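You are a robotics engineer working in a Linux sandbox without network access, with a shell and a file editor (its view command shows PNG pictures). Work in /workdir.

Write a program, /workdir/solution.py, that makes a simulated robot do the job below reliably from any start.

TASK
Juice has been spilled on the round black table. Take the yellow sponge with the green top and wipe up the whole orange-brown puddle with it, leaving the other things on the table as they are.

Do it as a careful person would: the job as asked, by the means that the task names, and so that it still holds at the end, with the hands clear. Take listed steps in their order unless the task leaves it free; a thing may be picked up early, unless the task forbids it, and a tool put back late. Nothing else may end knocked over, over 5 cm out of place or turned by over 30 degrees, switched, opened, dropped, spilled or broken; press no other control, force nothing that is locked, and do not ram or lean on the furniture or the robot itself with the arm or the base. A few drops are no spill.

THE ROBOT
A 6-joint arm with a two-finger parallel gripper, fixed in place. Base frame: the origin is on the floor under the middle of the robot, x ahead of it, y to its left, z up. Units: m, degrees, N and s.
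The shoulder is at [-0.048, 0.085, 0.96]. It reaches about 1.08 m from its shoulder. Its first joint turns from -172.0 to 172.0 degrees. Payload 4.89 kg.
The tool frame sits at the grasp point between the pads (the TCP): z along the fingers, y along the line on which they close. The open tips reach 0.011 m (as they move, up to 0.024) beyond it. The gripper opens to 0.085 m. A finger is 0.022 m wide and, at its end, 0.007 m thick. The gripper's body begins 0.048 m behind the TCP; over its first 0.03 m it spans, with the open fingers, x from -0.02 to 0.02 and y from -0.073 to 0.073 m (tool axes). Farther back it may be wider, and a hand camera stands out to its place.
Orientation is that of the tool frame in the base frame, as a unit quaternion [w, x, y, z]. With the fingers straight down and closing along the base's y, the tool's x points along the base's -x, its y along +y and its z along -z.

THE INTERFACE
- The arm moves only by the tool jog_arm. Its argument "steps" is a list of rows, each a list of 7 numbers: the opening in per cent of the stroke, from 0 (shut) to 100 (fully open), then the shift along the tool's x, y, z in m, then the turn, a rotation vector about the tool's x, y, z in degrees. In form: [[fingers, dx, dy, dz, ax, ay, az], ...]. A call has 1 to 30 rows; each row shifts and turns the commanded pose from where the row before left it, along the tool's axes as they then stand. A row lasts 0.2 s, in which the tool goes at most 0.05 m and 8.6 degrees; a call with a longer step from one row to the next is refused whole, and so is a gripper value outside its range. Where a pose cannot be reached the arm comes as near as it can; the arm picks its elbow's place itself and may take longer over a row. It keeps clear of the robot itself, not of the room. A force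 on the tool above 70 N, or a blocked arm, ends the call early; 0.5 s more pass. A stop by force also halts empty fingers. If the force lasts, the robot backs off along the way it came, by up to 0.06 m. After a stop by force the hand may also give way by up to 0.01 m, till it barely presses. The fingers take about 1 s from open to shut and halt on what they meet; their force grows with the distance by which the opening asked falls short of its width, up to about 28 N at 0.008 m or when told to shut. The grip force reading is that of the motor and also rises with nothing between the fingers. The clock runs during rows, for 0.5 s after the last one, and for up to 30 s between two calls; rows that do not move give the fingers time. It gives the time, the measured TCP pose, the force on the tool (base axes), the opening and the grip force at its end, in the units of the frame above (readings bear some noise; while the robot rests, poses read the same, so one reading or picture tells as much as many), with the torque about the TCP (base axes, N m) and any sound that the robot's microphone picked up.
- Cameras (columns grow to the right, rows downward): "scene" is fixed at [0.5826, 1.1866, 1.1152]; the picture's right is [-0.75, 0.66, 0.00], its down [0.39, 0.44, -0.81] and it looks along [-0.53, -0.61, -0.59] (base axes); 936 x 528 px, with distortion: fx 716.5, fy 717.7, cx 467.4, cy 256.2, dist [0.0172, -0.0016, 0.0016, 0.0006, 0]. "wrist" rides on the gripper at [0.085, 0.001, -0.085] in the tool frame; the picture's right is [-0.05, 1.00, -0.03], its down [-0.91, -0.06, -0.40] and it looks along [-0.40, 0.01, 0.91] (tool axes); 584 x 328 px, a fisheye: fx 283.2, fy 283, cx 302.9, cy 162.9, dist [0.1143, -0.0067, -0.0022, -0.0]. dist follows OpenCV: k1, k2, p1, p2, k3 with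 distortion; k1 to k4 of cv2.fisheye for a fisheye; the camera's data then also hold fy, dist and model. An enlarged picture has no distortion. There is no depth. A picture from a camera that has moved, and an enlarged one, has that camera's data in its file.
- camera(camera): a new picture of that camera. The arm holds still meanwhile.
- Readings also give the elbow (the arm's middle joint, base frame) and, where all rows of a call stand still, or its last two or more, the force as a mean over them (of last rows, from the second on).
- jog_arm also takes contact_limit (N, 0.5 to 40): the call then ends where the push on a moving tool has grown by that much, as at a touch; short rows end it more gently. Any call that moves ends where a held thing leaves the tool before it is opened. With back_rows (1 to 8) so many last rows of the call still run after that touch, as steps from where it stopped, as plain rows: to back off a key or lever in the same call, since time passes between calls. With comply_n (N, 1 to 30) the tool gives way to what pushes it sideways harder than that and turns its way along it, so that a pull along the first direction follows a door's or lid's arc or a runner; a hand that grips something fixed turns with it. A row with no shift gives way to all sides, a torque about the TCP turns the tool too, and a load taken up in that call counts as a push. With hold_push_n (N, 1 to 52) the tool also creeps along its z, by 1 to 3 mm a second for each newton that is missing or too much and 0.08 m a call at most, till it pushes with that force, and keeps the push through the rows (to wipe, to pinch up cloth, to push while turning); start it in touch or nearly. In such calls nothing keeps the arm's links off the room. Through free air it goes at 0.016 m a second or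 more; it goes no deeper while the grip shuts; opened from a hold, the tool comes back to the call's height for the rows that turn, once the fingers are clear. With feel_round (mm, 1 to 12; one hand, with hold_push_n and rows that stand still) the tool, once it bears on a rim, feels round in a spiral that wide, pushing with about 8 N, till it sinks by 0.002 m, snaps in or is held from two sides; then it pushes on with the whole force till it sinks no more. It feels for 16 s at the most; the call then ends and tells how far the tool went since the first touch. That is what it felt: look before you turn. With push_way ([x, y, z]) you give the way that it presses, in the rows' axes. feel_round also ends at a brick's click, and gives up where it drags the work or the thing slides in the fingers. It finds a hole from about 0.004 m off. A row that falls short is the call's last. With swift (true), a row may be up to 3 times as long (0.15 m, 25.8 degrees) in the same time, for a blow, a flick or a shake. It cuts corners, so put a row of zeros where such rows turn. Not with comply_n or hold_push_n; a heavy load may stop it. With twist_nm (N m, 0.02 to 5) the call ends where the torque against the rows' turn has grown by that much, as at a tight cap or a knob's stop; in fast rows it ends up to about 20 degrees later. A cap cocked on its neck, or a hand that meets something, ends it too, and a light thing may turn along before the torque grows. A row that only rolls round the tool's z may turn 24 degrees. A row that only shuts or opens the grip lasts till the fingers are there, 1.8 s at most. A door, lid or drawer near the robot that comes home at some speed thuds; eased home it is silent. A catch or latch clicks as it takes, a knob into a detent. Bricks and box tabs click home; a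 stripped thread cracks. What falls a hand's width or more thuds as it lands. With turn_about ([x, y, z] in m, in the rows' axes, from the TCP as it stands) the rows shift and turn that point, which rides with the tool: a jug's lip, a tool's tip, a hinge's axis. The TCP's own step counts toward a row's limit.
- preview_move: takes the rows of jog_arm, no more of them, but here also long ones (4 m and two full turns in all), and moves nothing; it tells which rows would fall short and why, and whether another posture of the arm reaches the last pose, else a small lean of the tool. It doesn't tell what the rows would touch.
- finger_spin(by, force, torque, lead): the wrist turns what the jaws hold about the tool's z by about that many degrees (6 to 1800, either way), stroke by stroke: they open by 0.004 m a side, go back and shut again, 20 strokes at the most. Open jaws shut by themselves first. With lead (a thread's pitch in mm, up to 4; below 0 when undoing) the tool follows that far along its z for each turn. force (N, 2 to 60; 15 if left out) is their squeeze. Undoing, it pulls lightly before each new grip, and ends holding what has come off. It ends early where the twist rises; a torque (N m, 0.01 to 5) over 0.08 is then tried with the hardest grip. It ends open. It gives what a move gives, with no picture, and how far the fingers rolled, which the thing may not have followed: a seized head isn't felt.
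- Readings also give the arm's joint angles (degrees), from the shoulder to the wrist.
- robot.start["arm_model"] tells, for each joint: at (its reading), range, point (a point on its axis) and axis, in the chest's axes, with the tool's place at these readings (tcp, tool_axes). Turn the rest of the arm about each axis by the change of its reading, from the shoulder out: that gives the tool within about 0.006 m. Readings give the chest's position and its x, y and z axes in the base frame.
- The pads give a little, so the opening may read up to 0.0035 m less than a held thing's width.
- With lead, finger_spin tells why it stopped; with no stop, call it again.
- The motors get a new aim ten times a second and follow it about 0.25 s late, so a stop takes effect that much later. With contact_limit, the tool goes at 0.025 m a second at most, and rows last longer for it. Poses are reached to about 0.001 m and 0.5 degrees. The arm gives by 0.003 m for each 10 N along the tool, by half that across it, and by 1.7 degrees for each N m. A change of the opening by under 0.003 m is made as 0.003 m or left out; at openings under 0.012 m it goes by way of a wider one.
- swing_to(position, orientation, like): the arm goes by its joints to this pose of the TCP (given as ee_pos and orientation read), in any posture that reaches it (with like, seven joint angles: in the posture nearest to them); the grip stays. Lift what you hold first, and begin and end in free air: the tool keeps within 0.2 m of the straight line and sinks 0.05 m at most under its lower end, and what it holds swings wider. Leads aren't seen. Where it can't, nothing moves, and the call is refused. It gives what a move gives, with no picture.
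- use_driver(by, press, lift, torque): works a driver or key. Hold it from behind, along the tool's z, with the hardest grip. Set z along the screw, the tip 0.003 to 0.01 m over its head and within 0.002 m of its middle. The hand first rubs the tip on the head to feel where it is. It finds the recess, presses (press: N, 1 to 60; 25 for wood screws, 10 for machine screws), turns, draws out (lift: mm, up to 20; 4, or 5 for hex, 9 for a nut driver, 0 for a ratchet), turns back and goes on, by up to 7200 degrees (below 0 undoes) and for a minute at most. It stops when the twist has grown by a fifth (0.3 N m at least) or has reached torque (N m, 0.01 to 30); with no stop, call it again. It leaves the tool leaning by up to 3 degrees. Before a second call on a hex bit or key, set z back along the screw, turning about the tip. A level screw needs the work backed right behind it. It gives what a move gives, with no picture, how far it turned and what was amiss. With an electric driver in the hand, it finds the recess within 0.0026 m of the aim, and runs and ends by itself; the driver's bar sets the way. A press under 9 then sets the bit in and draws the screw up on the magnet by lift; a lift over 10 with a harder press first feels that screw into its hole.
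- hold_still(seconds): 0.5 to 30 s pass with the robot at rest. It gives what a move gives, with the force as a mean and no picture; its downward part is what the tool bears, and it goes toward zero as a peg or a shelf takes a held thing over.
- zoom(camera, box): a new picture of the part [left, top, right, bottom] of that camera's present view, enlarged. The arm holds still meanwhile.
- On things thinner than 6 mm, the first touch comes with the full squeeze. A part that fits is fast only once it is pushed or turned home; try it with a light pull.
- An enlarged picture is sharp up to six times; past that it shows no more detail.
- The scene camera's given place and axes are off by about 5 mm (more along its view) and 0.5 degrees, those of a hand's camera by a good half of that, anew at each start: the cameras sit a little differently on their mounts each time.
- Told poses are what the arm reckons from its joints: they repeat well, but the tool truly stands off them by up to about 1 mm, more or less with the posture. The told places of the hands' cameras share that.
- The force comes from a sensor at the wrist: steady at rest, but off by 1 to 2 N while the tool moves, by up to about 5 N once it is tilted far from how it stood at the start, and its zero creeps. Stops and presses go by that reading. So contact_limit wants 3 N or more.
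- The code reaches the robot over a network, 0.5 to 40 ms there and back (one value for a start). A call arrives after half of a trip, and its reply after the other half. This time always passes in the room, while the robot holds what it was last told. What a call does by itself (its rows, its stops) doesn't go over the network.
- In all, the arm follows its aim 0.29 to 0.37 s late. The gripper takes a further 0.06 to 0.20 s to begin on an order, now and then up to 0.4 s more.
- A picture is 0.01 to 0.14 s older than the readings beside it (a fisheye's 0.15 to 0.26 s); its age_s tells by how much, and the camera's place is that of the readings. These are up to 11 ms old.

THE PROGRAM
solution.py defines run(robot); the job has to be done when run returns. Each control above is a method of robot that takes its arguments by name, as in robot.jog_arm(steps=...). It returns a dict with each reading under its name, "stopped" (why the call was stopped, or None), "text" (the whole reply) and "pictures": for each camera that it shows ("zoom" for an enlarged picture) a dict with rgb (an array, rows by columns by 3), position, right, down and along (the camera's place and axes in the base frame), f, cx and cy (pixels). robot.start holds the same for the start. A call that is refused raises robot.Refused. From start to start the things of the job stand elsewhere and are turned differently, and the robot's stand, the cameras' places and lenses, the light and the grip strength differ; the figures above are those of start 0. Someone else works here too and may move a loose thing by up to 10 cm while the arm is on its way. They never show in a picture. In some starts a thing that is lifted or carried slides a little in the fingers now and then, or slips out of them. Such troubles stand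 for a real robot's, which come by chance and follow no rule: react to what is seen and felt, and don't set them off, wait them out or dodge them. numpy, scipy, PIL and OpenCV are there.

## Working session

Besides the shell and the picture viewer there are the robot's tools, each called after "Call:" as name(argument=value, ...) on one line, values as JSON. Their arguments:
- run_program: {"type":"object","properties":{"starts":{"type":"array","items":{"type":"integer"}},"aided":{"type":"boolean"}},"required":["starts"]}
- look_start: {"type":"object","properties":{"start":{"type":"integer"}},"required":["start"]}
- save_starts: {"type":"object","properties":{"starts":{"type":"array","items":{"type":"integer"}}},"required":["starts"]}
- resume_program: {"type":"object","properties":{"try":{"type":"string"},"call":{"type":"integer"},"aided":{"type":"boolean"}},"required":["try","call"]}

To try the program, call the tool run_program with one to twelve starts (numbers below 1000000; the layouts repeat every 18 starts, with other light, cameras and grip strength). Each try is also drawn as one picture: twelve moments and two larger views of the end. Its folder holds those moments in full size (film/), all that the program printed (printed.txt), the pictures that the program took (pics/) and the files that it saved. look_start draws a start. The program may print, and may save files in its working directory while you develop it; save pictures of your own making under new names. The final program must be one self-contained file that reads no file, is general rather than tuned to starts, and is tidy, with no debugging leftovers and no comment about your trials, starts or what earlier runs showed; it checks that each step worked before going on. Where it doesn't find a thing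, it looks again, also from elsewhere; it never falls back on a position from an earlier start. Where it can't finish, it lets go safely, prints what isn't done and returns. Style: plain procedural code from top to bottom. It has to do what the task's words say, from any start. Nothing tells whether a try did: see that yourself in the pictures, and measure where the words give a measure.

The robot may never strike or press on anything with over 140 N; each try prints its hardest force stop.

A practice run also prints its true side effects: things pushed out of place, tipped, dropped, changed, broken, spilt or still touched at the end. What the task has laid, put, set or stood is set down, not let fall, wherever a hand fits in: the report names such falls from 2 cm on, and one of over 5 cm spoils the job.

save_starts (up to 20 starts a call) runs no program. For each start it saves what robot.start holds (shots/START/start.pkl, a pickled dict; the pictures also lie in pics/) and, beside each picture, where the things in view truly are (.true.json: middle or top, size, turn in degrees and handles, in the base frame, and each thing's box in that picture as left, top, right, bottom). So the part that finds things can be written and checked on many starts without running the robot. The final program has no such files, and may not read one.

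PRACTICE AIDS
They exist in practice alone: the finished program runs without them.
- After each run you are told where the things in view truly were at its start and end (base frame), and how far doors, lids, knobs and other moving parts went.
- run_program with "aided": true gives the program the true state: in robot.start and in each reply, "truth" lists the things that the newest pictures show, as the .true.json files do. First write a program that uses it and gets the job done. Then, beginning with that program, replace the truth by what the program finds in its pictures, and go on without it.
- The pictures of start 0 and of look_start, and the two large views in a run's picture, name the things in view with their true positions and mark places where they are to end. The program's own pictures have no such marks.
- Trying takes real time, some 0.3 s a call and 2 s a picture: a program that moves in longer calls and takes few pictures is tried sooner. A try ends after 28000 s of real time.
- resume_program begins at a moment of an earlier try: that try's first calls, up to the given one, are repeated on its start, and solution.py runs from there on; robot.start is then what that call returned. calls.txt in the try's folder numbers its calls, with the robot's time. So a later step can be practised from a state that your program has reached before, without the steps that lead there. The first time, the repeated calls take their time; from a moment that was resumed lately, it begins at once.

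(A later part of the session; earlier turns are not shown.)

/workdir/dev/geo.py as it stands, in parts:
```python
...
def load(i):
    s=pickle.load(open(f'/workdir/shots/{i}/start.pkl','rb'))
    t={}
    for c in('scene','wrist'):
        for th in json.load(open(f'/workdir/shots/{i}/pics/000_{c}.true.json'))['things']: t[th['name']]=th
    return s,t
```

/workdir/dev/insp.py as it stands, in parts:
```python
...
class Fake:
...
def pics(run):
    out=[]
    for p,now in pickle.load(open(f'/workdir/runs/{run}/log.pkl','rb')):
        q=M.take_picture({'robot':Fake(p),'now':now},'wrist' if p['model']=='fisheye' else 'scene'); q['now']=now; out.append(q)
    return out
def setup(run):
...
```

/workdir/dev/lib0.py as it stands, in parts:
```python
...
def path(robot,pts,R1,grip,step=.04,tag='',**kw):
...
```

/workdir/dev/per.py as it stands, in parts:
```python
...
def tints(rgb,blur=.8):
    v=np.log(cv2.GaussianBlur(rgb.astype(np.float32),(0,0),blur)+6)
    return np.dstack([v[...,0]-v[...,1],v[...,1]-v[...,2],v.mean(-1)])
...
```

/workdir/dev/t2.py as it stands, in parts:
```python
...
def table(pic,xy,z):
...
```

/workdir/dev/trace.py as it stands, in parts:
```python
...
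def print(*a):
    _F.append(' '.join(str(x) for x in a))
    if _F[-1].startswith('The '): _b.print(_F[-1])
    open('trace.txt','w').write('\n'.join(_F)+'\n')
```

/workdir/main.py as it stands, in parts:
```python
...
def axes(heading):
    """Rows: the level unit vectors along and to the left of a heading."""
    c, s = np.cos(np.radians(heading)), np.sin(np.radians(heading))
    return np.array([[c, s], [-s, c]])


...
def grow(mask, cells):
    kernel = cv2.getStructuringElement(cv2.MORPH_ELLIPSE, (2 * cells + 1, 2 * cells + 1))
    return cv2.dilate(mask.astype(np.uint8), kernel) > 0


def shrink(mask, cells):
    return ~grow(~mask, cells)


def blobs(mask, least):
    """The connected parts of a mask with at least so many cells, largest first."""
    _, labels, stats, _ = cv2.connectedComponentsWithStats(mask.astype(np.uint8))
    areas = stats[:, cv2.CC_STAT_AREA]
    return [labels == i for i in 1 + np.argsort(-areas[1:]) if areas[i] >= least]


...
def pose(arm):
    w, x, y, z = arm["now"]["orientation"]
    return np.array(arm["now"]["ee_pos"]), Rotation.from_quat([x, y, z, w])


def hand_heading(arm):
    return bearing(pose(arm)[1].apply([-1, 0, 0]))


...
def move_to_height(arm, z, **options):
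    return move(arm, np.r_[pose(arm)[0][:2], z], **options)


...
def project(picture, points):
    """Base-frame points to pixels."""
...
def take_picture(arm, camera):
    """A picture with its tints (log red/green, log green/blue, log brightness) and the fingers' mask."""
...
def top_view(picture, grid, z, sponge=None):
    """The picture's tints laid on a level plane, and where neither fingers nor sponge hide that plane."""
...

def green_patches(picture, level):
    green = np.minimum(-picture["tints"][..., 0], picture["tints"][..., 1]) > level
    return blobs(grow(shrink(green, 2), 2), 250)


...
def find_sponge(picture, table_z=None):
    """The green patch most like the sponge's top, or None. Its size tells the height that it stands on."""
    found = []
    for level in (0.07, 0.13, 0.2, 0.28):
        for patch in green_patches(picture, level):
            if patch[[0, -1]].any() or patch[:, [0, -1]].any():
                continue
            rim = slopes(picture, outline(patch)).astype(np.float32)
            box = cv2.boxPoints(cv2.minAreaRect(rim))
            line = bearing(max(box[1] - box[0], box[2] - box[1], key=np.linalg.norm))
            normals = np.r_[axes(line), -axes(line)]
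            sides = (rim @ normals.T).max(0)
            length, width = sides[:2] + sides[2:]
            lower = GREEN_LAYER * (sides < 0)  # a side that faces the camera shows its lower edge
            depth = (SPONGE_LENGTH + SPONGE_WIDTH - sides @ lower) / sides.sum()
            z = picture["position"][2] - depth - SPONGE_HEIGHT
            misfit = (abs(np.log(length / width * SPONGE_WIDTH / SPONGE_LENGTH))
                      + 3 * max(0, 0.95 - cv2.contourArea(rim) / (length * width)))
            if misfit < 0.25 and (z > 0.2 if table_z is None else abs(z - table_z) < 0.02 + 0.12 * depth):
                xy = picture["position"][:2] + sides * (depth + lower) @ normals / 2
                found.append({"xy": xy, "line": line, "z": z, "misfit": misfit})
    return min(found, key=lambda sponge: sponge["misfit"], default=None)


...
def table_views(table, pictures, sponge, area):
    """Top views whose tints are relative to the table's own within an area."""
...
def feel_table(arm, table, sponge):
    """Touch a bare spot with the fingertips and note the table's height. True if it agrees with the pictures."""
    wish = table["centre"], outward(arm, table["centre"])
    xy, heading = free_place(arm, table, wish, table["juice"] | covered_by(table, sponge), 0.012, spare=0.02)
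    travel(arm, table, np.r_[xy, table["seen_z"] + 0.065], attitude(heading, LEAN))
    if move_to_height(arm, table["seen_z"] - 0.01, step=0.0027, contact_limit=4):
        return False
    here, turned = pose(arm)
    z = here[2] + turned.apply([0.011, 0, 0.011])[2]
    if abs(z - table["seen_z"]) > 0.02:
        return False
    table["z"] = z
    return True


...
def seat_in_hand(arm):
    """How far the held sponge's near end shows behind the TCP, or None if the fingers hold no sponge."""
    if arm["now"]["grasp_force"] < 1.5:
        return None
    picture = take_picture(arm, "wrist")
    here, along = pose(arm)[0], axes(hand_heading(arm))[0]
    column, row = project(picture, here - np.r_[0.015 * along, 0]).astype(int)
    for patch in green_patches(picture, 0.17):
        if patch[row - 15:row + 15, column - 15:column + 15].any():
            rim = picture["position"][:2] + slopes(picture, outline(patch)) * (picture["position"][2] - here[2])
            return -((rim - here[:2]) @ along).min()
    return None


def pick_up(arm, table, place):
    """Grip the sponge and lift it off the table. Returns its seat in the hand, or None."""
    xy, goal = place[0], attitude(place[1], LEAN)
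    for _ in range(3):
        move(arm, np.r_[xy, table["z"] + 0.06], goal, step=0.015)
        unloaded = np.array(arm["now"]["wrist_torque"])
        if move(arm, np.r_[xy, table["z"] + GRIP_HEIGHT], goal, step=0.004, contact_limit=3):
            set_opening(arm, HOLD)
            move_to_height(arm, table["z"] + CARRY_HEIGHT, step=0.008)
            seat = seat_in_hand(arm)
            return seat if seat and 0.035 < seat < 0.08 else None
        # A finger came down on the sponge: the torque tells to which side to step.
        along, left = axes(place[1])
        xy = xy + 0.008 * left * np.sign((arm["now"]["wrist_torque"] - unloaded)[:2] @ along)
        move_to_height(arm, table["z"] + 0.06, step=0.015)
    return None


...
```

```bash
cd /workdir && sed -n 295,440p main.py
```

```text
def find_rim(picture, inside, z):
    """Centre and radius of the round edge that encloses a point at this height, or None."""
    grid = grid_about(inside, 0.64)
    tints, seen = top_view(picture, grid, z)
    dy, dx = np.gradient(cv2.GaussianBlur(tints * np.float32([2000, 2000, 1000]), (0, 0), 1.5), axis=(0, 1))
    edge = (cv2.Canny(dx.astype(np.int16), dy.astype(np.int16), 40, 80, L2gradient=True) > 0) & shrink(seen, 4)
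    sine, cosine = (cv2.GaussianBlur(part.sum(-1), (0, 0), 3)[edge] for part in (2 * dx * dy, dx * dx - dy * dy))
    angles = np.arctan2(sine, cosine) / 2
    points, normals = grid[edge], np.c_[np.cos(angles), np.sin(angles)]
    peaks = []
    for radius in np.arange(0.22, 0.38, 0.008):
        centres = np.r_[points + radius * normals, points - radius * normals]
        centres = centres[np.linalg.norm(centres - inside, axis=1) < radius]
        votes, xs, ys = np.histogram2d(*centres.T, bins=160, range=np.c_[inside - 0.4, inside + 0.4])
        votes = cv2.GaussianBlur(votes, (0, 0), 1.5)
        i, j = np.unravel_index(votes.argmax(), votes.shape)
        peaks.append((votes[i, j], radius, np.array([xs[i:i + 2].mean(), ys[j:j + 2].mean()])))
    _, radius, centre = max(peaks, key=lambda peak: peak[0])
    for tolerance in (0.012, 0.006, 0.004):
        spokes = np.linalg.norm(points - centre, axis=1)
        radial = abs(((points - centre) * normals).sum(1)) > 0.99 * spokes
        rim = points[radial & (abs(spokes - radius) < tolerance)]
        if len(rim) * CELL < 1.3 * radius:
            return None
        centre = np.linalg.lstsq(np.c_[2 * rim, np.ones(len(rim))], (rim ** 2).sum(1), rcond=None)[0][:2]
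        radius = np.linalg.norm(rim - centre, axis=1).mean()
    return centre, radius


def find_table(arm):
    """The round table that the sponge lies on. Failing that, the raised hand looks about."""
    lookout = pose(arm)[0] + [0, 0, 0.15]
    ahead = outward(arm, lookout[:2])
    for swing in (None, 0, 45, -45, -90, 0, 90):
        if swing is not None:
            point = lookout + np.r_[0.12 * axes(ahead + swing)[0], 0]
            if not move(arm, point, attitude(ahead + swing, LEAN)):
                break
        for camera in ("scene", "wrist"):
            picture = take_picture(arm, camera)
            sponge = find_sponge(picture)
            rim = sponge and find_rim(picture, sponge["xy"], sponge["z"])
            if rim:
                return {"centre": rim[0], "radius": rim[1], "z": sponge["z"], "grid": grid_about(rim[0], 0.42)}
    raise RuntimeError("no round table with the sponge on it was found")


def on_table(table, xy, margin):
    return np.linalg.norm(xy - table["centre"], axis=-1) < table["radius"] - margin


def matching_height(table, pictures):
    """The height at which two pictures of the table top agree best."""
    grid = table["grid"][::2, ::2]
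    inside = on_table(table, grid, 0.03)

    def mismatch(z):
        (first, seen_first), (second, seen_second) = (top_view(picture, grid, z) for picture in pictures)
        change = (first - second) * np.float32([2, 2, 1])
        change -= cv2.GaussianBlur(change, (0, 0), 5)
        return abs(change[inside & seen_first & seen_second]).mean()

    rough = min(table["z"] + np.arange(-0.06, 0.061, 0.006), key=mismatch)
    return min(rough + np.arange(-0.005, 0.0051, 0.001), key=mismatch)


def table_views(table, pictures, sponge, area):
    """Top views whose tints are relative to the table's own within an area."""
    views = []
    for picture in pictures:
        tints, seen = top_view(picture, table["grid"], table["seen_z"], sponge)
        seen &= on_table(table, table["grid"], 0.012)
        views.append((tints - np.median(tints[seen & area], axis=0), seen))
    return views


def in_all_views(views, test):
    """Cells that pass a test of their tints in every view that shows them, and in any."""
    passed = np.any([seen & test(*cv2.split(tints)) for tints, seen in views], axis=0)
    failed = np.any([seen & ~test(*cv2.split(tints)) for tints, seen in views], axis=0)
    return passed & ~failed, passed


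def split_by_height(shared, anywhere, least):
    """Flat and tall marks. A tall thing's pictures stray from its foot, to another side in each view."""
    flat, tall = np.zeros_like(shared), np.zeros_like(shared)
    for mark in blobs(shared, least):
        mark = ndimage.binary_fill_holes(mark)
        if anywhere[grow(mark, 5) & ~grow(mark, 3)].mean() < 0.25:
            flat |= mark
        else:
            tall |= mark
    return flat, tall


def map_table(table, pictures, sponge):
    """Note where there is juice, where other things are, and which of those are tall."""
    views = table_views(table, pictures, sponge, True)
    orange = in_all_views(views, lambda red, yellow, light: (red > 0.08) & (yellow > 0.04) & (red + yellow > 0.24))
    table["juice"], _ = split_by_height(*orange, 6)
    shared, anywhere = in_all_views(views, lambda red, yellow, light: (np.hypot(red, yellow) > 0.2) | (light > 0.8))
    dry = ~grow(table["juice"], 3)
    flat, table["tall"] = split_by_height(shrink(grow(shared & dry, 2), 2), anywhere & dry, 25)
    table["things"] = flat | table["tall"]


def survey(arm, table, want_puddle=False):
    """Map the table from above and return the sponge, looking from other sides where needed."""
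    for swing, height in ((0, 0.4), (25, 0.34), (-25, 0.34), (0, 0.28)):
        pictures = look_from_two_sides(arm, table, table["centre"], height, swing)
        table["seen_z"] = matching_height(table, pictures)
        rim = find_rim(pictures[0], table["centre"], table["seen_z"])
        sponge = find_sponge_on(pictures, table["seen_z"])
        if rim and sponge:
            table["centre"], table["radius"] = rim
            map_table(table, pictures, sponge)
            if not want_puddle or blobs(table["juice"], 100):
                return sponge
    raise RuntimeError("the puddle was not found" if sponge else "the sponge was not found lying on the table")


def covered_by(table, sponge):
    local = (table["grid"] - sponge["xy"]) @ axes(sponge["line"]).T
    return (abs(local) < [SPONGE_LENGTH / 2, SPONGE_WIDTH / 2]).all(-1)


def whole_puddle(table, sponge):
    """The largest pool with the drops about it and what the sponge may hide of it."""
    puddle = table["juice"] & grow(blobs(table["juice"], 1)[0], 30)
    under = covered_by(table, sponge)
    return puddle | under if (puddle & grow(under, 5)).any() else puddle


def juice_left(arm, table, spill):
    """Look closely for drops or a thin film in and about the wiped area."""
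    pictures = look_from_two_sides(arm, table, table["grid"][spill].mean(0), CLEAR_HEIGHT)
    sponge = find_sponge_on(pictures, table["seen_z"]) or survey(arm, table)
    area = grow(spill, 35) & ~grow(table["things"], 6) & ~grow(table["tall"], 25)
    views = [(cv2.medianBlur(tints, 3), shrink(seen, 2)) for tints, seen in table_views(table, pictures, sponge, area)]
    film, _ = in_all_views(views, lambda red, yellow, light: (red > 0.035) & (yellow > 0.02) & (red + yellow > 0.1))
    drops, _ = in_all_views(views, lambda red, yellow, light: (red > 0.08) & (yellow > 0.04) & (red + yellow > 0.24))
    return np.any([np.zeros_like(spill), *blobs(film & area, 20), *blobs(drops & area, 3)], axis=0)


# ---------------------------------------------------------------- planning
```

```bash
cd /workdir && grep -E "seat_in_hand|pick_up|wipe ->" runs/009_start2/trace.txt | head -40; echo; grep -E "seat_in_hand|pick_up|wipe ->" runs/009_start9/trace.txt | head -40; for s in 1 3 5 7 11 13 16 4 14; do echo $s; grep -E "seat_in_hand" runs/009_start$s/trace.txt | tr '\n' ' '; done
```

```text
seat_in_hand -> 0.0268 
pick_up -> None 
seat_in_hand -> 0.0533 
pick_up -> 0.0533 
seat_in_hand -> None 
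wipe -> False 
seat_in_hand -> None 
pick_up -> None 
seat_in_hand -> 0.0312 
pick_up -> None 
seat_in_hand -> 0.0350 
pick_up -> 0.0350 
seat_in_hand -> None 
wipe -> False 
seat_in_hand -> None 
pick_up -> None 
seat_in_hand -> 0.0342 
pick_up -> None 
seat_in_hand -> None 
pick_up -> None 
seat_in_hand -> 0.0328 
pick_up -> None 
seat_in_hand -> 0.0330 
pick_up -> None 

seat_in_hand -> 0.0574 
pick_up -> 0.0574 
seat_in_hand -> None 
wipe -> False 
seat_in_hand -> None 
pick_up -> None 
seat_in_hand -> None 
pick_up -> None 
seat_in_hand -> 0.0566 
pick_up -> 0.0566 
seat_in_hand -> None 
wipe -> False 
seat_in_hand -> None 
pick_up -> None 
seat_in_hand -> None 
pick_up -> None 
seat_in_hand -> None 
pick_up -> None 
seat_in_hand -> None 
pick_up -> None 
seat_in_hand -> None 
pick_up -> None 
seat_in_hand -> None 
pick_up -> None 
1
seat_in_hand -> 0.0573  seat_in_hand -> 0.0572  3
seat_in_hand -> 0.0613  seat_in_hand -> 0.0610  5
seat_in_hand -> 0.0579  seat_in_hand -> 0.0577  7
seat_in_hand -> 0.0546  seat_in_hand -> 0.0535  11
seat_in_hand -> 0.0521  seat_in_hand -> 0.0521  13
seat_in_hand -> 0.0657  seat_in_hand -> 0.0658  16
seat_in_hand -> 0.0637  seat_in_hand -> 0.0636  4
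seat_in_hand -> 0.0619  seat_in_hand -> 0.0618  seat_in_hand -> 0.0628  seat_in_hand -> 0.0617  seat_in_hand -> 0.0608  14
seat_in_hand -> 0.0558  seat_in_hand -> 0.0553  seat_in_hand -> 0.0572  seat_in_hand -> 0.0571  seat_in_hand -> 0.0571  
```

```bash
cd /workdir && cat > dev/seat.py <<'E'
import sys; sys.path.insert(0,'/workdir/dev')
from insp import *
rows=[]
for run in sys.argv[1:]:
    P=[p for p in pics(run) if p['now']['grasp_force']>1.5 and p['model']=='fisheye'][:2]
    row=[]
    for p in P:
        g=np.minimum(-p['tints'][...,0],p['tints'][...,1])
        row+= [p['rgb'], cv2.applyColorMap(np.clip(g*500,0,255).astype(np.uint8),cv2.COLORMAP_JET)[...,::-1]]
        arm={'now':p['now']}; here=M.pose(arm)[0]; along=M.axes(M.hand_heading(arm))[0]
        c,r=M.project(p,here-np.r_[.015*along,0]).astype(int)
        print(run,p['now']['grasp_force'],np.median(p['rgb'][r-10:r+10,c-10:c+10].reshape(-1,3),0),np.median(p['tints'][r-10:r+10,c-10:c+10].reshape(-1,3),0))
    rows.append(np.hstack(row))
Image.fromarray(cv2.resize(np.vstack(rows),None,fx=.75,fy=.75)).save('/workdir/pics/seat.png')
E
python3 dev/seat.py 009_start2 009_start9 009_start1 009_start11 009_start13
```

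```text
009_start2 3.5 [38. 44. 30.] [-0.13231373  0.33224344  3.7596836 ]
009_start2 5.0 [37. 44. 29.] [-0.14982855  0.34966493  3.7397914 ]
009_start9 5.0 [36. 43. 27.] [-0.16112852  0.38658524  3.706534  ]
009_start9 5.0 [61. 68. 46.] [-0.11214423  0.345039    4.152505  ]
009_start1 5.1 [41. 52. 37.] [-0.21272326  0.29363465  3.898191  ]
009_start1 5.1 [58. 70. 52.] [-0.16790867  0.26156163  4.186983  ]
009_start11 5.2 [60. 90. 66.] [-0.37542343  0.27756214  4.340919  ]
009_start11 5.2 [60.5 87.  63. ] [-0.33038998  0.30012298  4.3200445 ]
009_start13 5.4 [25. 35. 23.] [-0.30518115  0.33104944  3.4908674 ]
009_start13 5.7 [48. 65. 47.] [-0.26569128  0.28700483  4.074088  ]
```

View /workdir/pics/seat.png

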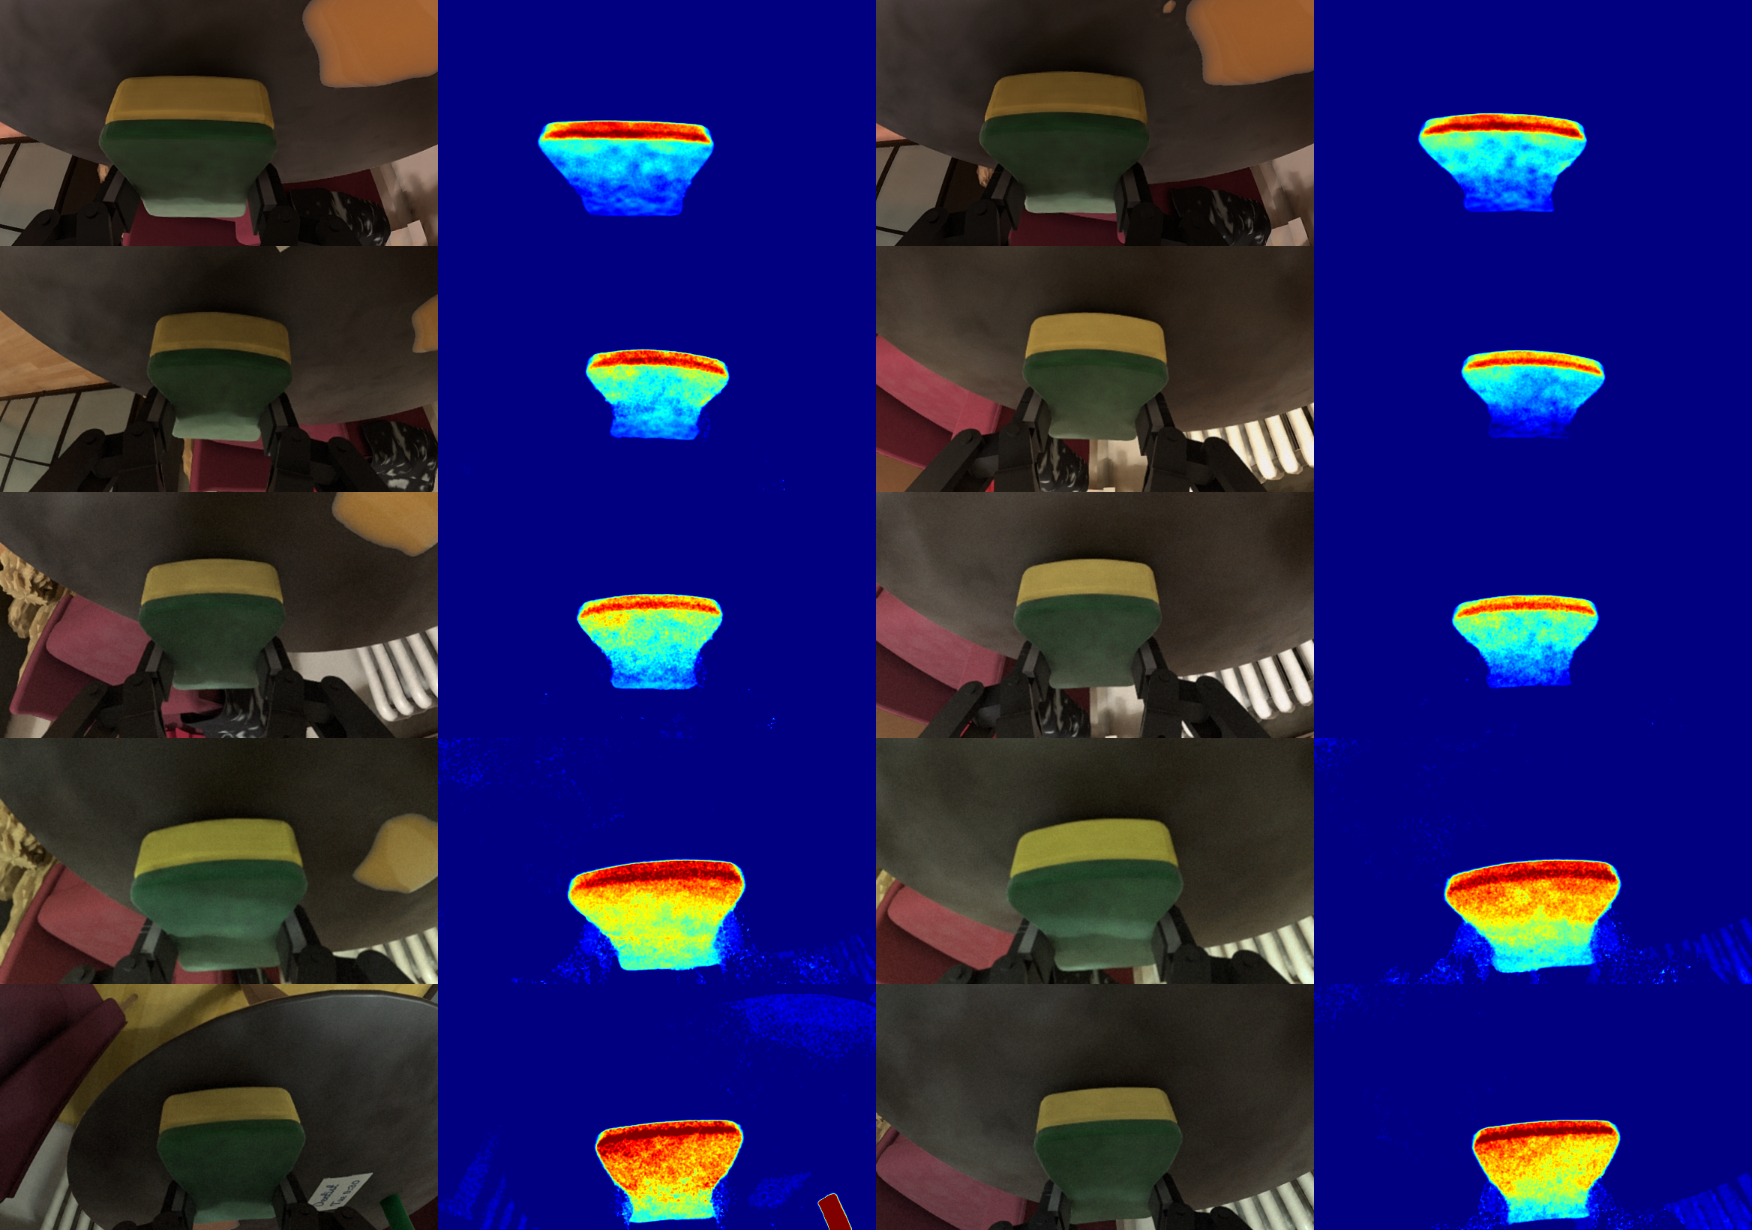

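```bash
cd /workdir && python3 dev/insp.py 009_start4 009_start14 009_start1 009_start11
```

```text
(no output)
```

View /workdir/pics/z.png

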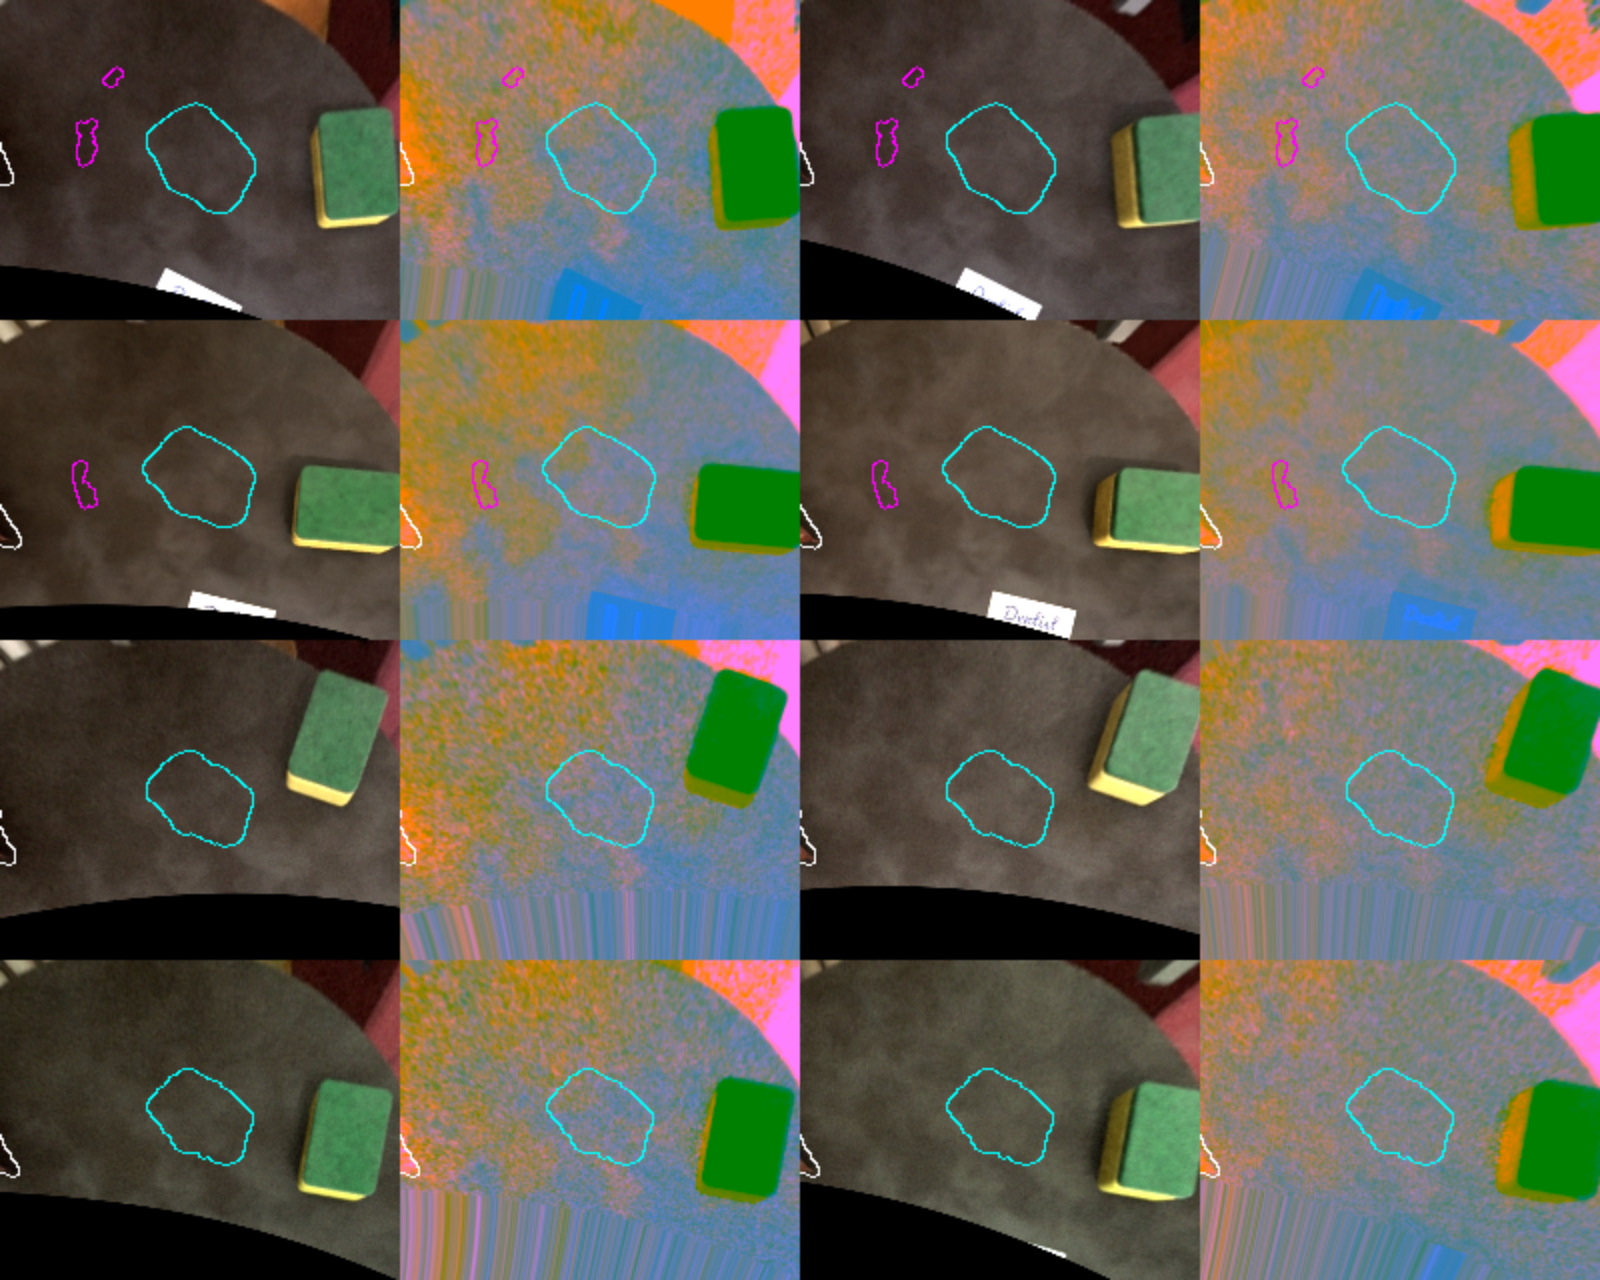

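```bash
cd /workdir && python3 - <<'E'
s=open('main.py').read()
def rep(a,b):
    global s
    assert s.count(a)==1,a
    s=s.replace(a,b)
rep('''def green_patches(picture, level):
    green = np.minimum(-picture["tints"][..., 0], picture["tints"][..., 1]) > level
    return blobs(grow(shrink(green, 2), 2), 250)
''','''def greenness(tints):
    return np.minimum(-tints[..., 0], tints[..., 1])
''')
rep('''    for level in (0.07, 0.13, 0.2, 0.28):
        for patch in green_patches(picture, level):
''','''    for level in (0.02, 0.07, 0.13, 0.2, 0.28):
        for patch in blobs(grow(shrink(greenness(picture["tints"]) > level, 2), 2), 250):
''')
a=s.index('    picture = take_picture(arm, "wrist")\n    here, along = pose(arm)[0]'); b=s.index('def pick_up')
s=s[:a]+'''    here, behind = pose(arm)[0], np.arange(0, 0.1, 0.001)
    strip = here[:2] + np.dstack(np.meshgrid(-behind, np.linspace(-0.01, 0.01, 21))) @ axes(hand_heading(arm))
    green = greenness(top_view(take_picture(arm, "wrist"), strip, here[2])[0]).mean(0)
    return behind[green > green.max() / 2].max() if green.max() > 0.15 else None


'''+s[b:]
rep('''    if move_to_height(arm, table["seen_z"] - 0.01, step=0.0027, contact_limit=4):
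        return False
    here, turned = pose(arm)
    z = here[2] + turned.apply([0.011, 0, 0.011])[2]
    if abs(z - table["seen_z"]) > 0.02:
        return False
''','''    touched = not move_to_height(arm, table["seen_z"] - 0.01, step=0.0027, contact_limit=4)
    here, turned = pose(arm)
    z = here[2] + turned.apply([0.011, 0, 0.011])[2]
    move_to_height(arm, here[2] + 0.03, step=0.015)
    if not touched or abs(z - table["seen_z"]) > 0.02:
        return False
''')
open('main.py','w').write(s)
E
cat > dev/seat2.py <<'E'
import sys,glob; sys.path.insert(0,'/workdir/dev')
from insp import *
for run in sys.argv[1:]:
    out=[]
    for p,now in pickle.load(open(f'/workdir/runs/{run}/log.pkl','rb')):
        if now['grasp_force']>1.5 and p['model']=='fisheye': out.append(M.seat_in_hand({'robot':Fake(p),'now':now}))
    print(run,[o and round(float(o),3) for o in out])
E
python3 dev/seat2.py $(ls runs | grep 009); grep -n "" runs/009_start15/trace.txt | cut -c1-260 | sed -n 1,30p
```

```text
009_start1 [0.056, 0.056]
009_start11 [0.051, 0.051]
009_start13 [0.065, 0.065]
009_start14 [0.054, 0.054, 0.056, 0.056, 0.056]
009_start15 []
009_start16 [0.063, 0.063]
009_start2 [0.049, 0.052, 0.051, 0.052, 0.053, 0.054, 0.053, 0.053, 0.054, 0.053, 0.053, 0.054]
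009_start3 [0.06, 0.06]
009_start4 [0.061, 0.061, 0.062, 0.061, 0.06]
009_start5 [0.057, 0.057]
009_start7 [0.054, 0.052]
009_start9 [0.056, 0.055, 0.055, 0.057, 0.056, 0.055, 0.057, 0.056, 0.056, 0.056, 0.056, 0.056]
1:find_table -> {centre:[0.0807 0.7981], radius:0.2851, z:0.5710} 
2:   jog 3.8 [0.1974, 0.6818, 0.9705] F [-0.3, -0.6, -0.7] T [0.07, -0.02, 0.01] w 0.0851 g 0.0 el 87.8  
3:   jog 6.3 [-0.0416, 0.6874, 0.971] F [0.0, -0.3, -0.1] T [0.04, -0.01, -0.02] w 0.0851 g 0.1 el 87.8  
4:survey -> {xy:[0.2453 0.9554], line:-19.0925, z:0.5490, misfit:0.1374} {centre:[0.063  0.8094], radius:0.2875, z:0.5710, seen_z:0.5490, juice:<(420, 420) sum 1628>, tall:<(420, 420) sum 1740>, things:<(420, 420) sum 3084>}
5:whole_puddle -> <(420, 420) sum 1628> 
6:free_place -> ([0.033  0.8444], 89.7824) 
7:   jog 9.9 [0.033, 0.8446, 0.6139] F [-0.6, 0.0, -0.7] T [0.03, -0.09, -0.05] w 0.0851 g 0.1 el 70.2  
8:   jog 14.0 [0.0331, 0.8447, 0.5705] F [-0.2, -0.4, -0.3] T [0.06, -0.02, -0.03] w 0.0851 g 0.3 el 67.2 stopped in row 18: the force on the tool changed by as much as was asked; the commanded pose now lies on the row's line, as far along as the tool got 
9:feel_table -> True {centre:[0.063  0.8094], radius:0.2875, z:0.5562, seen_z:0.5490, juice:<(420, 420) sum 1628>, tall:<(420, 420) sum 1740>, things:<(420, 420) sum 3084>}
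10:plan_grasp -> None 
11:close_in -> {xy:[0.2453 0.9554], line:-19.0925, z:0.5490, misfit:0.1374} 
12:plan_grasp -> None 
13:   jog 17.1 [0.0331, 0.8463, 0.5825] F [-0.4, -3.0, 20.4] T [0.02, 0.03, -0.02] w 0.0265 g 0.9 el 67.8  
14:   jog 18.1 [0.0331, 0.8448, 0.6484] F [-0.2, 0.2, -0.5] T [-0.02, -0.04, -0.02] w 0.0301 g 0.2 el 72.0 stopped in row 3: the held thing left the tool; the commanded pose is now the measured one 
15:   jog 19.9 [0.0331, 0.8444, 0.6484] F [0.3, -0.2, -0.6] T [0.04, 0.03, 0.0] w 0.0848 g 0.0 el 72.1  
16:   jog 22.2 [0.0332, 0.8451, 0.7562] F [0.3, -0.4, -0.5] T [0.06, 0.03, -0.02] w 0.0848 g 0.0 el 74.6  
17:let_go -> None 
18:The wiping is not finished: the arm was stopped on its way (stopped in row 3: the held thing left the tool; the commanded pose is now the measured one).
```

```bash
cd /workdir && cat > dev/film.py <<'E'

PASSES=1
_jl=juice_left; _cnt=[0]
def juice_left(arm,table,spill):
    r=_jl(arm,table,spill); _cnt[0]+=1
    return spill if _cnt[0]<4 else np.zeros_like(spill)
E
cat main.py dev/trace.py dev/film.py > solution.py
```

```text
(no output)
```

Call:
run_program(starts=[2,11,13,14,15,4])

```text
start 2: the program ran to its end; ended at 252 s after 141 calls; force stops 0; side effects: none; picture: runs/010_start2/film.png
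truly, at the start (base frame, m): sponge middle [0.414, 0.752, 0.56]; drinking glass middle [0.019, 0.682, 0.607], turned -41.0 degrees; tube cap middle [0.208, 0.564, 0.622], turned -31.0 degrees; vitamin tube middle [0.208, 0.564, 0.585], turned -31.0 degrees; sweet bag middle [0.078, 0.791, 0.599], turned -26.0 degrees
truly, at the end (base frame, m): sponge middle [0.416, 0.749, 0.56]; sweet bag middle [0.078, 0.791, 0.599], turned -26.0 degrees; felt fox middle [0.058, 0.864, 0.585], turned -21.0 degrees; appointment card middle [0.295, 0.646, 0.544], turned -26.0 degrees; tube cap middle [0.208, 0.564, 0.622], turned -31.0 degrees; vitamin tube middle [0.208, 0.564, 0.585], turned -31.0 degrees; drinking glass middle [0.019, 0.682, 0.607], turned -41.0 degrees; round table middle [0.237, 0.702, 0.269], turned -21.0 degrees
The juice is wiped up and the sponge is back on the table.

start 11: the program ran to its end; ended at 242 s after 144 calls; force stops 0; side effects: none; picture: runs/010_start11/film.png
truly, at the start (base frame, m): sponge middle [0.333, 0.821, 0.557]; tube cap middle [0.144, 0.604, 0.619], turned -22.0 degrees; vitamin tube middle [0.144, 0.604, 0.581], turned -22.0 degrees; appointment card middle [0.217, 0.699, 0.541], turned -17.0 degrees
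truly, at the end (base frame, m): sponge middle [0.337, 0.82, 0.557]; sweet bag middle [-0.019, 0.809, 0.595], turned -17.0 degrees; felt fox middle [-0.051, 0.878, 0.581], turned -12.0 degrees; appointment card middle [0.217, 0.699, 0.541], turned -17.0 degrees; tube cap middle [0.144, 0.604, 0.619], turned -22.0 degrees; vitamin tube middle [0.144, 0.604, 0.581], turned -22.0 degrees; drinking glass middle [-0.061, 0.692, 0.603], turned -32.0 degrees; round table middle [0.151, 0.745, 0.265], turned -12.0 degrees
The juice is wiped up and the sponge is back on the table.

start 13: the program ran to its end; ended at 252 s after 143 calls; force stops 0; side effects: none; picture: runs/010_start13/film.png
truly, at the start (base frame, m): sponge middle [0.486, 0.761, 0.575]; drinking glass middle [0.051, 0.745, 0.621], turned -42.0 degrees; flower pot middle [-0.332, 0.885, 0.801], turned -52.0 degrees; tube cap middle [0.236, 0.622, 0.637], turned -32.0 degrees; sweet bag middle [0.112, 0.853, 0.614], turned -27.0 degrees; vitamin tube middle [0.236, 0.622, 0.6], turned -32.0 degrees; black dish middle [-0.13, 1.017, 0.739], turned -31.0 degrees
truly, at the end (base frame, m): sponge middle [0.482, 0.764, 0.575]; sweet bag middle [0.112, 0.853, 0.614], turned -27.0 degrees; felt fox middle [0.094, 0.926, 0.6], turned -22.0 degrees; appointment card middle [0.326, 0.702, 0.559], turned -27.0 degrees; tube cap middle [0.236, 0.622, 0.637], turned -32.0 degrees; vitamin tube middle [0.236, 0.622, 0.6], turned -32.0 degrees; drinking glass middle [0.051, 0.745, 0.621], turned -42.0 degrees; round table middle [0.268, 0.759, 0.284], turned -22.0 degrees
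The juice is wiped up and the sponge is back on the table.

start 14: the program ran to its end; ended at 258 s after 142 calls; force stops 0; side effects: none; picture: runs/010_start14/film.png
truly, at the start (base frame, m): sponge middle [0.287, 0.873, 0.561]; tube cap middle [0.097, 0.651, 0.623], turned -18.0 degrees; vitamin tube middle [0.097, 0.651, 0.585], turned -18.0 degrees; drinking glass middle [-0.112, 0.726, 0.607], turned -28.0 degrees
truly, at the end (base frame, m): sponge middle [0.282, 0.863, 0.561]; sweet bag middle [-0.078, 0.845, 0.599], turned -13.0 degrees; felt fox middle [-0.114, 0.912, 0.585], turned -8.0 degrees; tube cap middle [0.097, 0.651, 0.623], turned -18.0 degrees; appointment card middle [0.165, 0.75, 0.545], turned -13.0 degrees; vitamin tube middle [0.097, 0.651, 0.585], turned -18.0 degrees; drinking glass middle [-0.112, 0.726, 0.607], turned -28.0 degrees; round table middle [0.096, 0.792, 0.269], turned -8.0 degrees
The juice is wiped up and the sponge is back on the table.

start 15: the program ran to its end; ended at 315 s after 186 calls; force stops 0; side effects: none; picture: runs/010_start15/film.png
truly, at the start (base frame, m): sponge middle [0.243, 0.954, 0.573]; tube cap middle [0.058, 0.668, 0.635], turned -20.0 degrees
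truly, at the end (base frame, m): sponge middle [0.243, 0.923, 0.573]; sweet bag middle [-0.113, 0.867, 0.612], turned -15.0 degrees; felt fox middle [-0.147, 0.934, 0.598], turned -10.0 degrees; appointment card middle [0.128, 0.765, 0.557], turned -15.0 degrees; tube cap middle [0.058, 0.668, 0.635], turned -20.0 degrees; vitamin tube middle [0.058, 0.668, 0.598], turned -20.0 degrees; drinking glass middle [-0.15, 0.748, 0.619], turned -30.0 degrees; round table middle [0.06, 0.809, 0.282], turned -10.0 degrees
The juice is wiped up and the sponge is back on the table.

start 4: the program ran to its end; ended at 242 s after 140 calls; force stops 0; side effects: none; picture: runs/010_start4/film.png
truly, at the start (base frame, m): sponge middle [0.474, 0.852, 0.572]; tube cap middle [0.228, 0.637, 0.634], turned -32.0 degrees; vitamin tube middle [0.228, 0.637, 0.597], turned -32.0 degrees; drinking glass middle [0.043, 0.76, 0.619], turned -42.0 degrees; appointment card middle [0.318, 0.717, 0.556], turned -27.0 degrees; sweet bag middle [0.105, 0.868, 0.611], turned -27.0 degrees
truly, at the end (base frame, m): sponge middle [0.474, 0.853, 0.572]; sweet bag middle [0.105, 0.868, 0.611], turned -27.0 degrees; felt fox middle [0.086, 0.941, 0.597], turned -22.0 degrees; appointment card middle [0.318, 0.717, 0.556], turned -27.0 degrees; tube cap middle [0.228, 0.637, 0.634], turned -32.0 degrees; vitamin tube middle [0.228, 0.637, 0.597], turned -32.0 degrees; drinking glass middle [0.043, 0.76, 0.619], turned -42.0 degrees; round table middle [0.261, 0.774, 0.281], turned -22.0 degrees; black dish middle [-0.113, 1.066, 0.737], turned -7.0 degrees
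The juice is wiped up and the sponge is back on the table.
```

```bash
cd /workdir && cat > dev/filmv.py <<'E'
import sys,glob; sys.path.insert(0,'/workdir/dev')
from insp import *
rows=[]
for run in sys.argv[1:]:
    P,T,spill,ins=setup(run)
    r,c=np.argwhere(spill).mean(0).astype(int); sl=np.s_[r-55:r+55,c-65:c+65]
    row=[];n=[]
    for pp in ins[:4]:
        M.look_from_two_sides=lambda *a,**k:pp
        left=M.juice_left(None,T,spill); n.append(int(left.sum()))
        p=pp[0]
        uv=M.project(p,np.dstack([T['grid'],np.full(spill.shape,T['seen_z'])])).astype(np.float32)
        im=np.clip(cv2.remap(p['rgb'],uv,None,1)*1.7,0,255).astype(np.uint8)
        t,seen=M.table_views(T,[p],None,M.grow(spill,35))[0]
        ch=np.clip(128+500*np.dstack([t[...,0],0*t[...,0],-t[...,1]]),0,255).astype(np.uint8)
        for m,col in((spill,(0,255,255)),(left,(255,0,255))): ch[M.grow(m,2)&~M.grow(m,1)]=col
        row+=[im[sl][::-1],ch[sl][::-1]]
    print(run,n)
    rows.append(np.hstack(row))
Image.fromarray(cv2.resize(np.vstack(rows),None,fx=1.8,fy=1.8)).save('/workdir/pics/z.png')
E
python3 dev/filmv.py $(ls runs | grep 010)
```

```text
010_start11 [0, 0, 0, 0]
010_start13 [0, 0, 0, 0]
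010_start14 [52, 49, 42, 35]
010_start15 [0, 0, 0, 0]
010_start2 [0, 0, 0, 0]
010_start4 [114, 131, 137, 126]
```

View /workdir/pics/z.png

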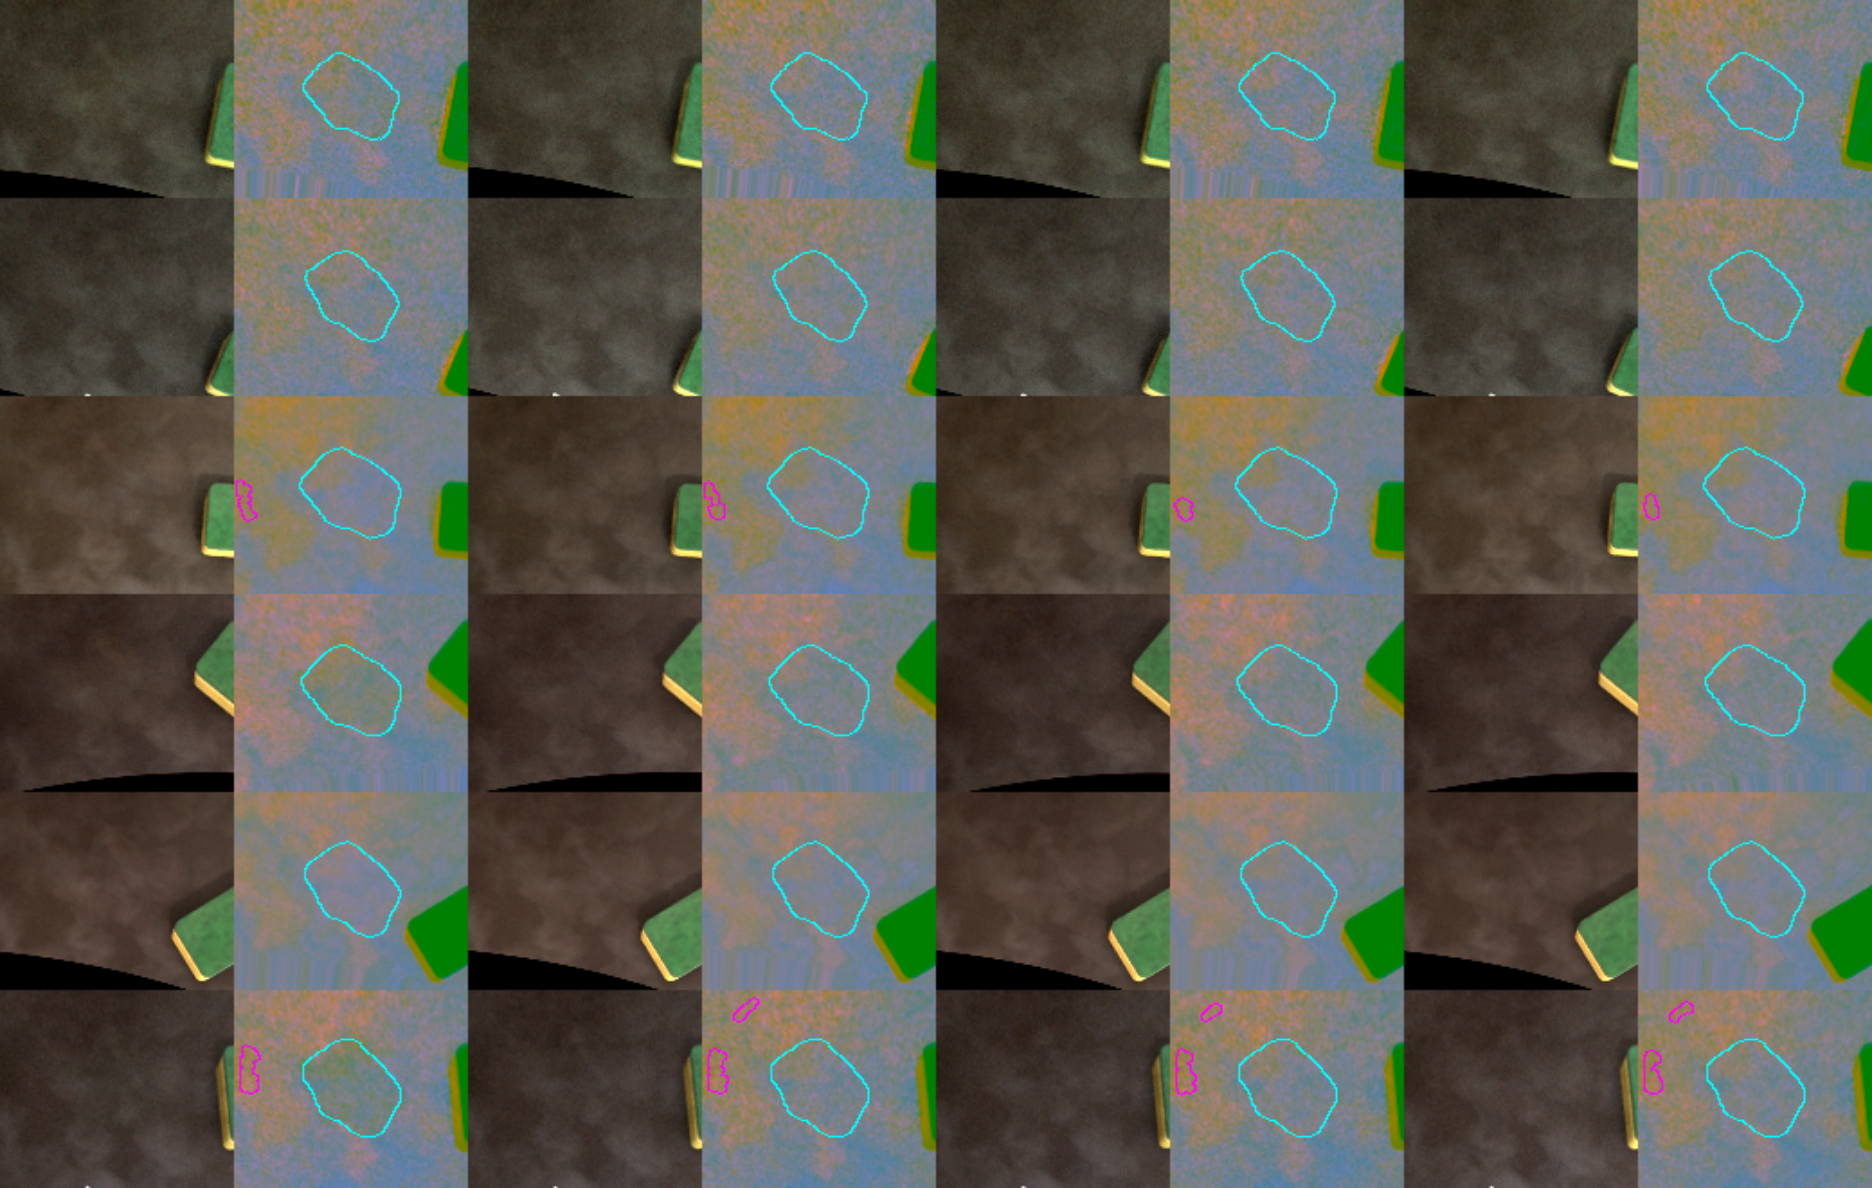

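```bash
cd /workdir && cat > dev/filmd.py <<'E'
import sys,glob; sys.path.insert(0,'/workdir/dev')
from insp import *
rows=[]
for run in sys.argv[1:]:
    P,T,spill,ins=setup(run)
    r,c=np.argwhere(spill).mean(0).astype(int); sl=np.s_[r-60:r+60,c-80:c+80]
    def top(p):
        uv=M.project(p,np.dstack([T['grid'],np.full(spill.shape,T['seen_z'])])).astype(np.float32)
        im=cv2.remap(cv2.GaussianBlur(p['rgb'].astype(np.float32),(0,0),1.5),uv,None,1)
        return im
    ring=M.grow(spill,35)&~M.grow(spill,15)
    row=[np.clip(top(P[1])*1.4,0,255).astype(np.uint8)[sl][::-1]]
    for k in range(3):
        d=0
        for j in(0,1):
            a,b=top(ins[k][j]),top(ins[3][j]); a*=np.median((b[ring]+.1)/(a[ring]+.1),0); d=d+(a-b)/2
        print(run,k,d[M.shrink(spill,3)].mean(0).round(2))
        row.append(np.clip(128+25*d,0,255).astype(np.uint8)[sl][::-1])
    rows.append(np.hstack(row))
Image.fromarray(cv2.resize(np.vstack(rows),None,fx=1.8,fy=1.8)).save('/workdir/pics/z.png')
E
python3 dev/filmd.py $(ls runs | grep 010); ls runs/002_start0/pics runs/003_start0/pics
```

```text
010_start11 0 [0.69 1.03 0.24]
010_start11 1 [-0.08 -0.11 -0.11]
010_start11 2 [0.04 0.09 0.1 ]
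010_start13 0 [-0.69 -0.19 -0.19]
010_start13 1 [-0.17 -0.11 -0.12]
010_start13 2 [-0.06 -0.08 -0.02]
010_start14 0 [-1.35 -1.03 -0.15]
010_start14 1 [0.12 0.09 0.17]
010_start14 2 [0.1  0.   0.08]
010_start15 0 [2.95 2.64 0.73]
010_start15 1 [0.1  0.1  0.04]
010_start15 2 [-0.07 -0.03 -0.06]
010_start2 0 [2.59 1.61 1.87]
010_start2 1 [0.13 0.14 0.09]
010_start2 2 [0.06 0.13 0.07]
010_start4 0 [-1.94 -0.82 -1.77]
010_start4 1 [0.   0.   0.11]
010_start4 2 [-0.09 -0.13 -0.07]
runs/002_start0/pics:
000_scene.json
000_scene.png
000_wrist.json
000_wrist.png
012_zoom.json
012_zoom.png
025_zoom.json
025_zoom.png
028_zoom.json
028_zoom.png

runs/003_start0/pics:
021_zoom.json
021_zoom.png
022_wrist.json
022_wrist.png
025_zoom.json
025_zoom.png
026_wrist.json
026_wrist.png
032_zoom.json
032_zoom.png
033_wrist.json
033_wrist.png
040_zoom.json
040_zoom.png
041_wrist.json
041_wrist.png
047_zoom.json
047_zoom.png
048_wrist.json
048_wrist.png
055_zoom.json
055_zoom.png
056_wrist.json
056_wrist.png
062_zoom.json
062_zoom.png
063_wrist.json
063_wrist.png
```

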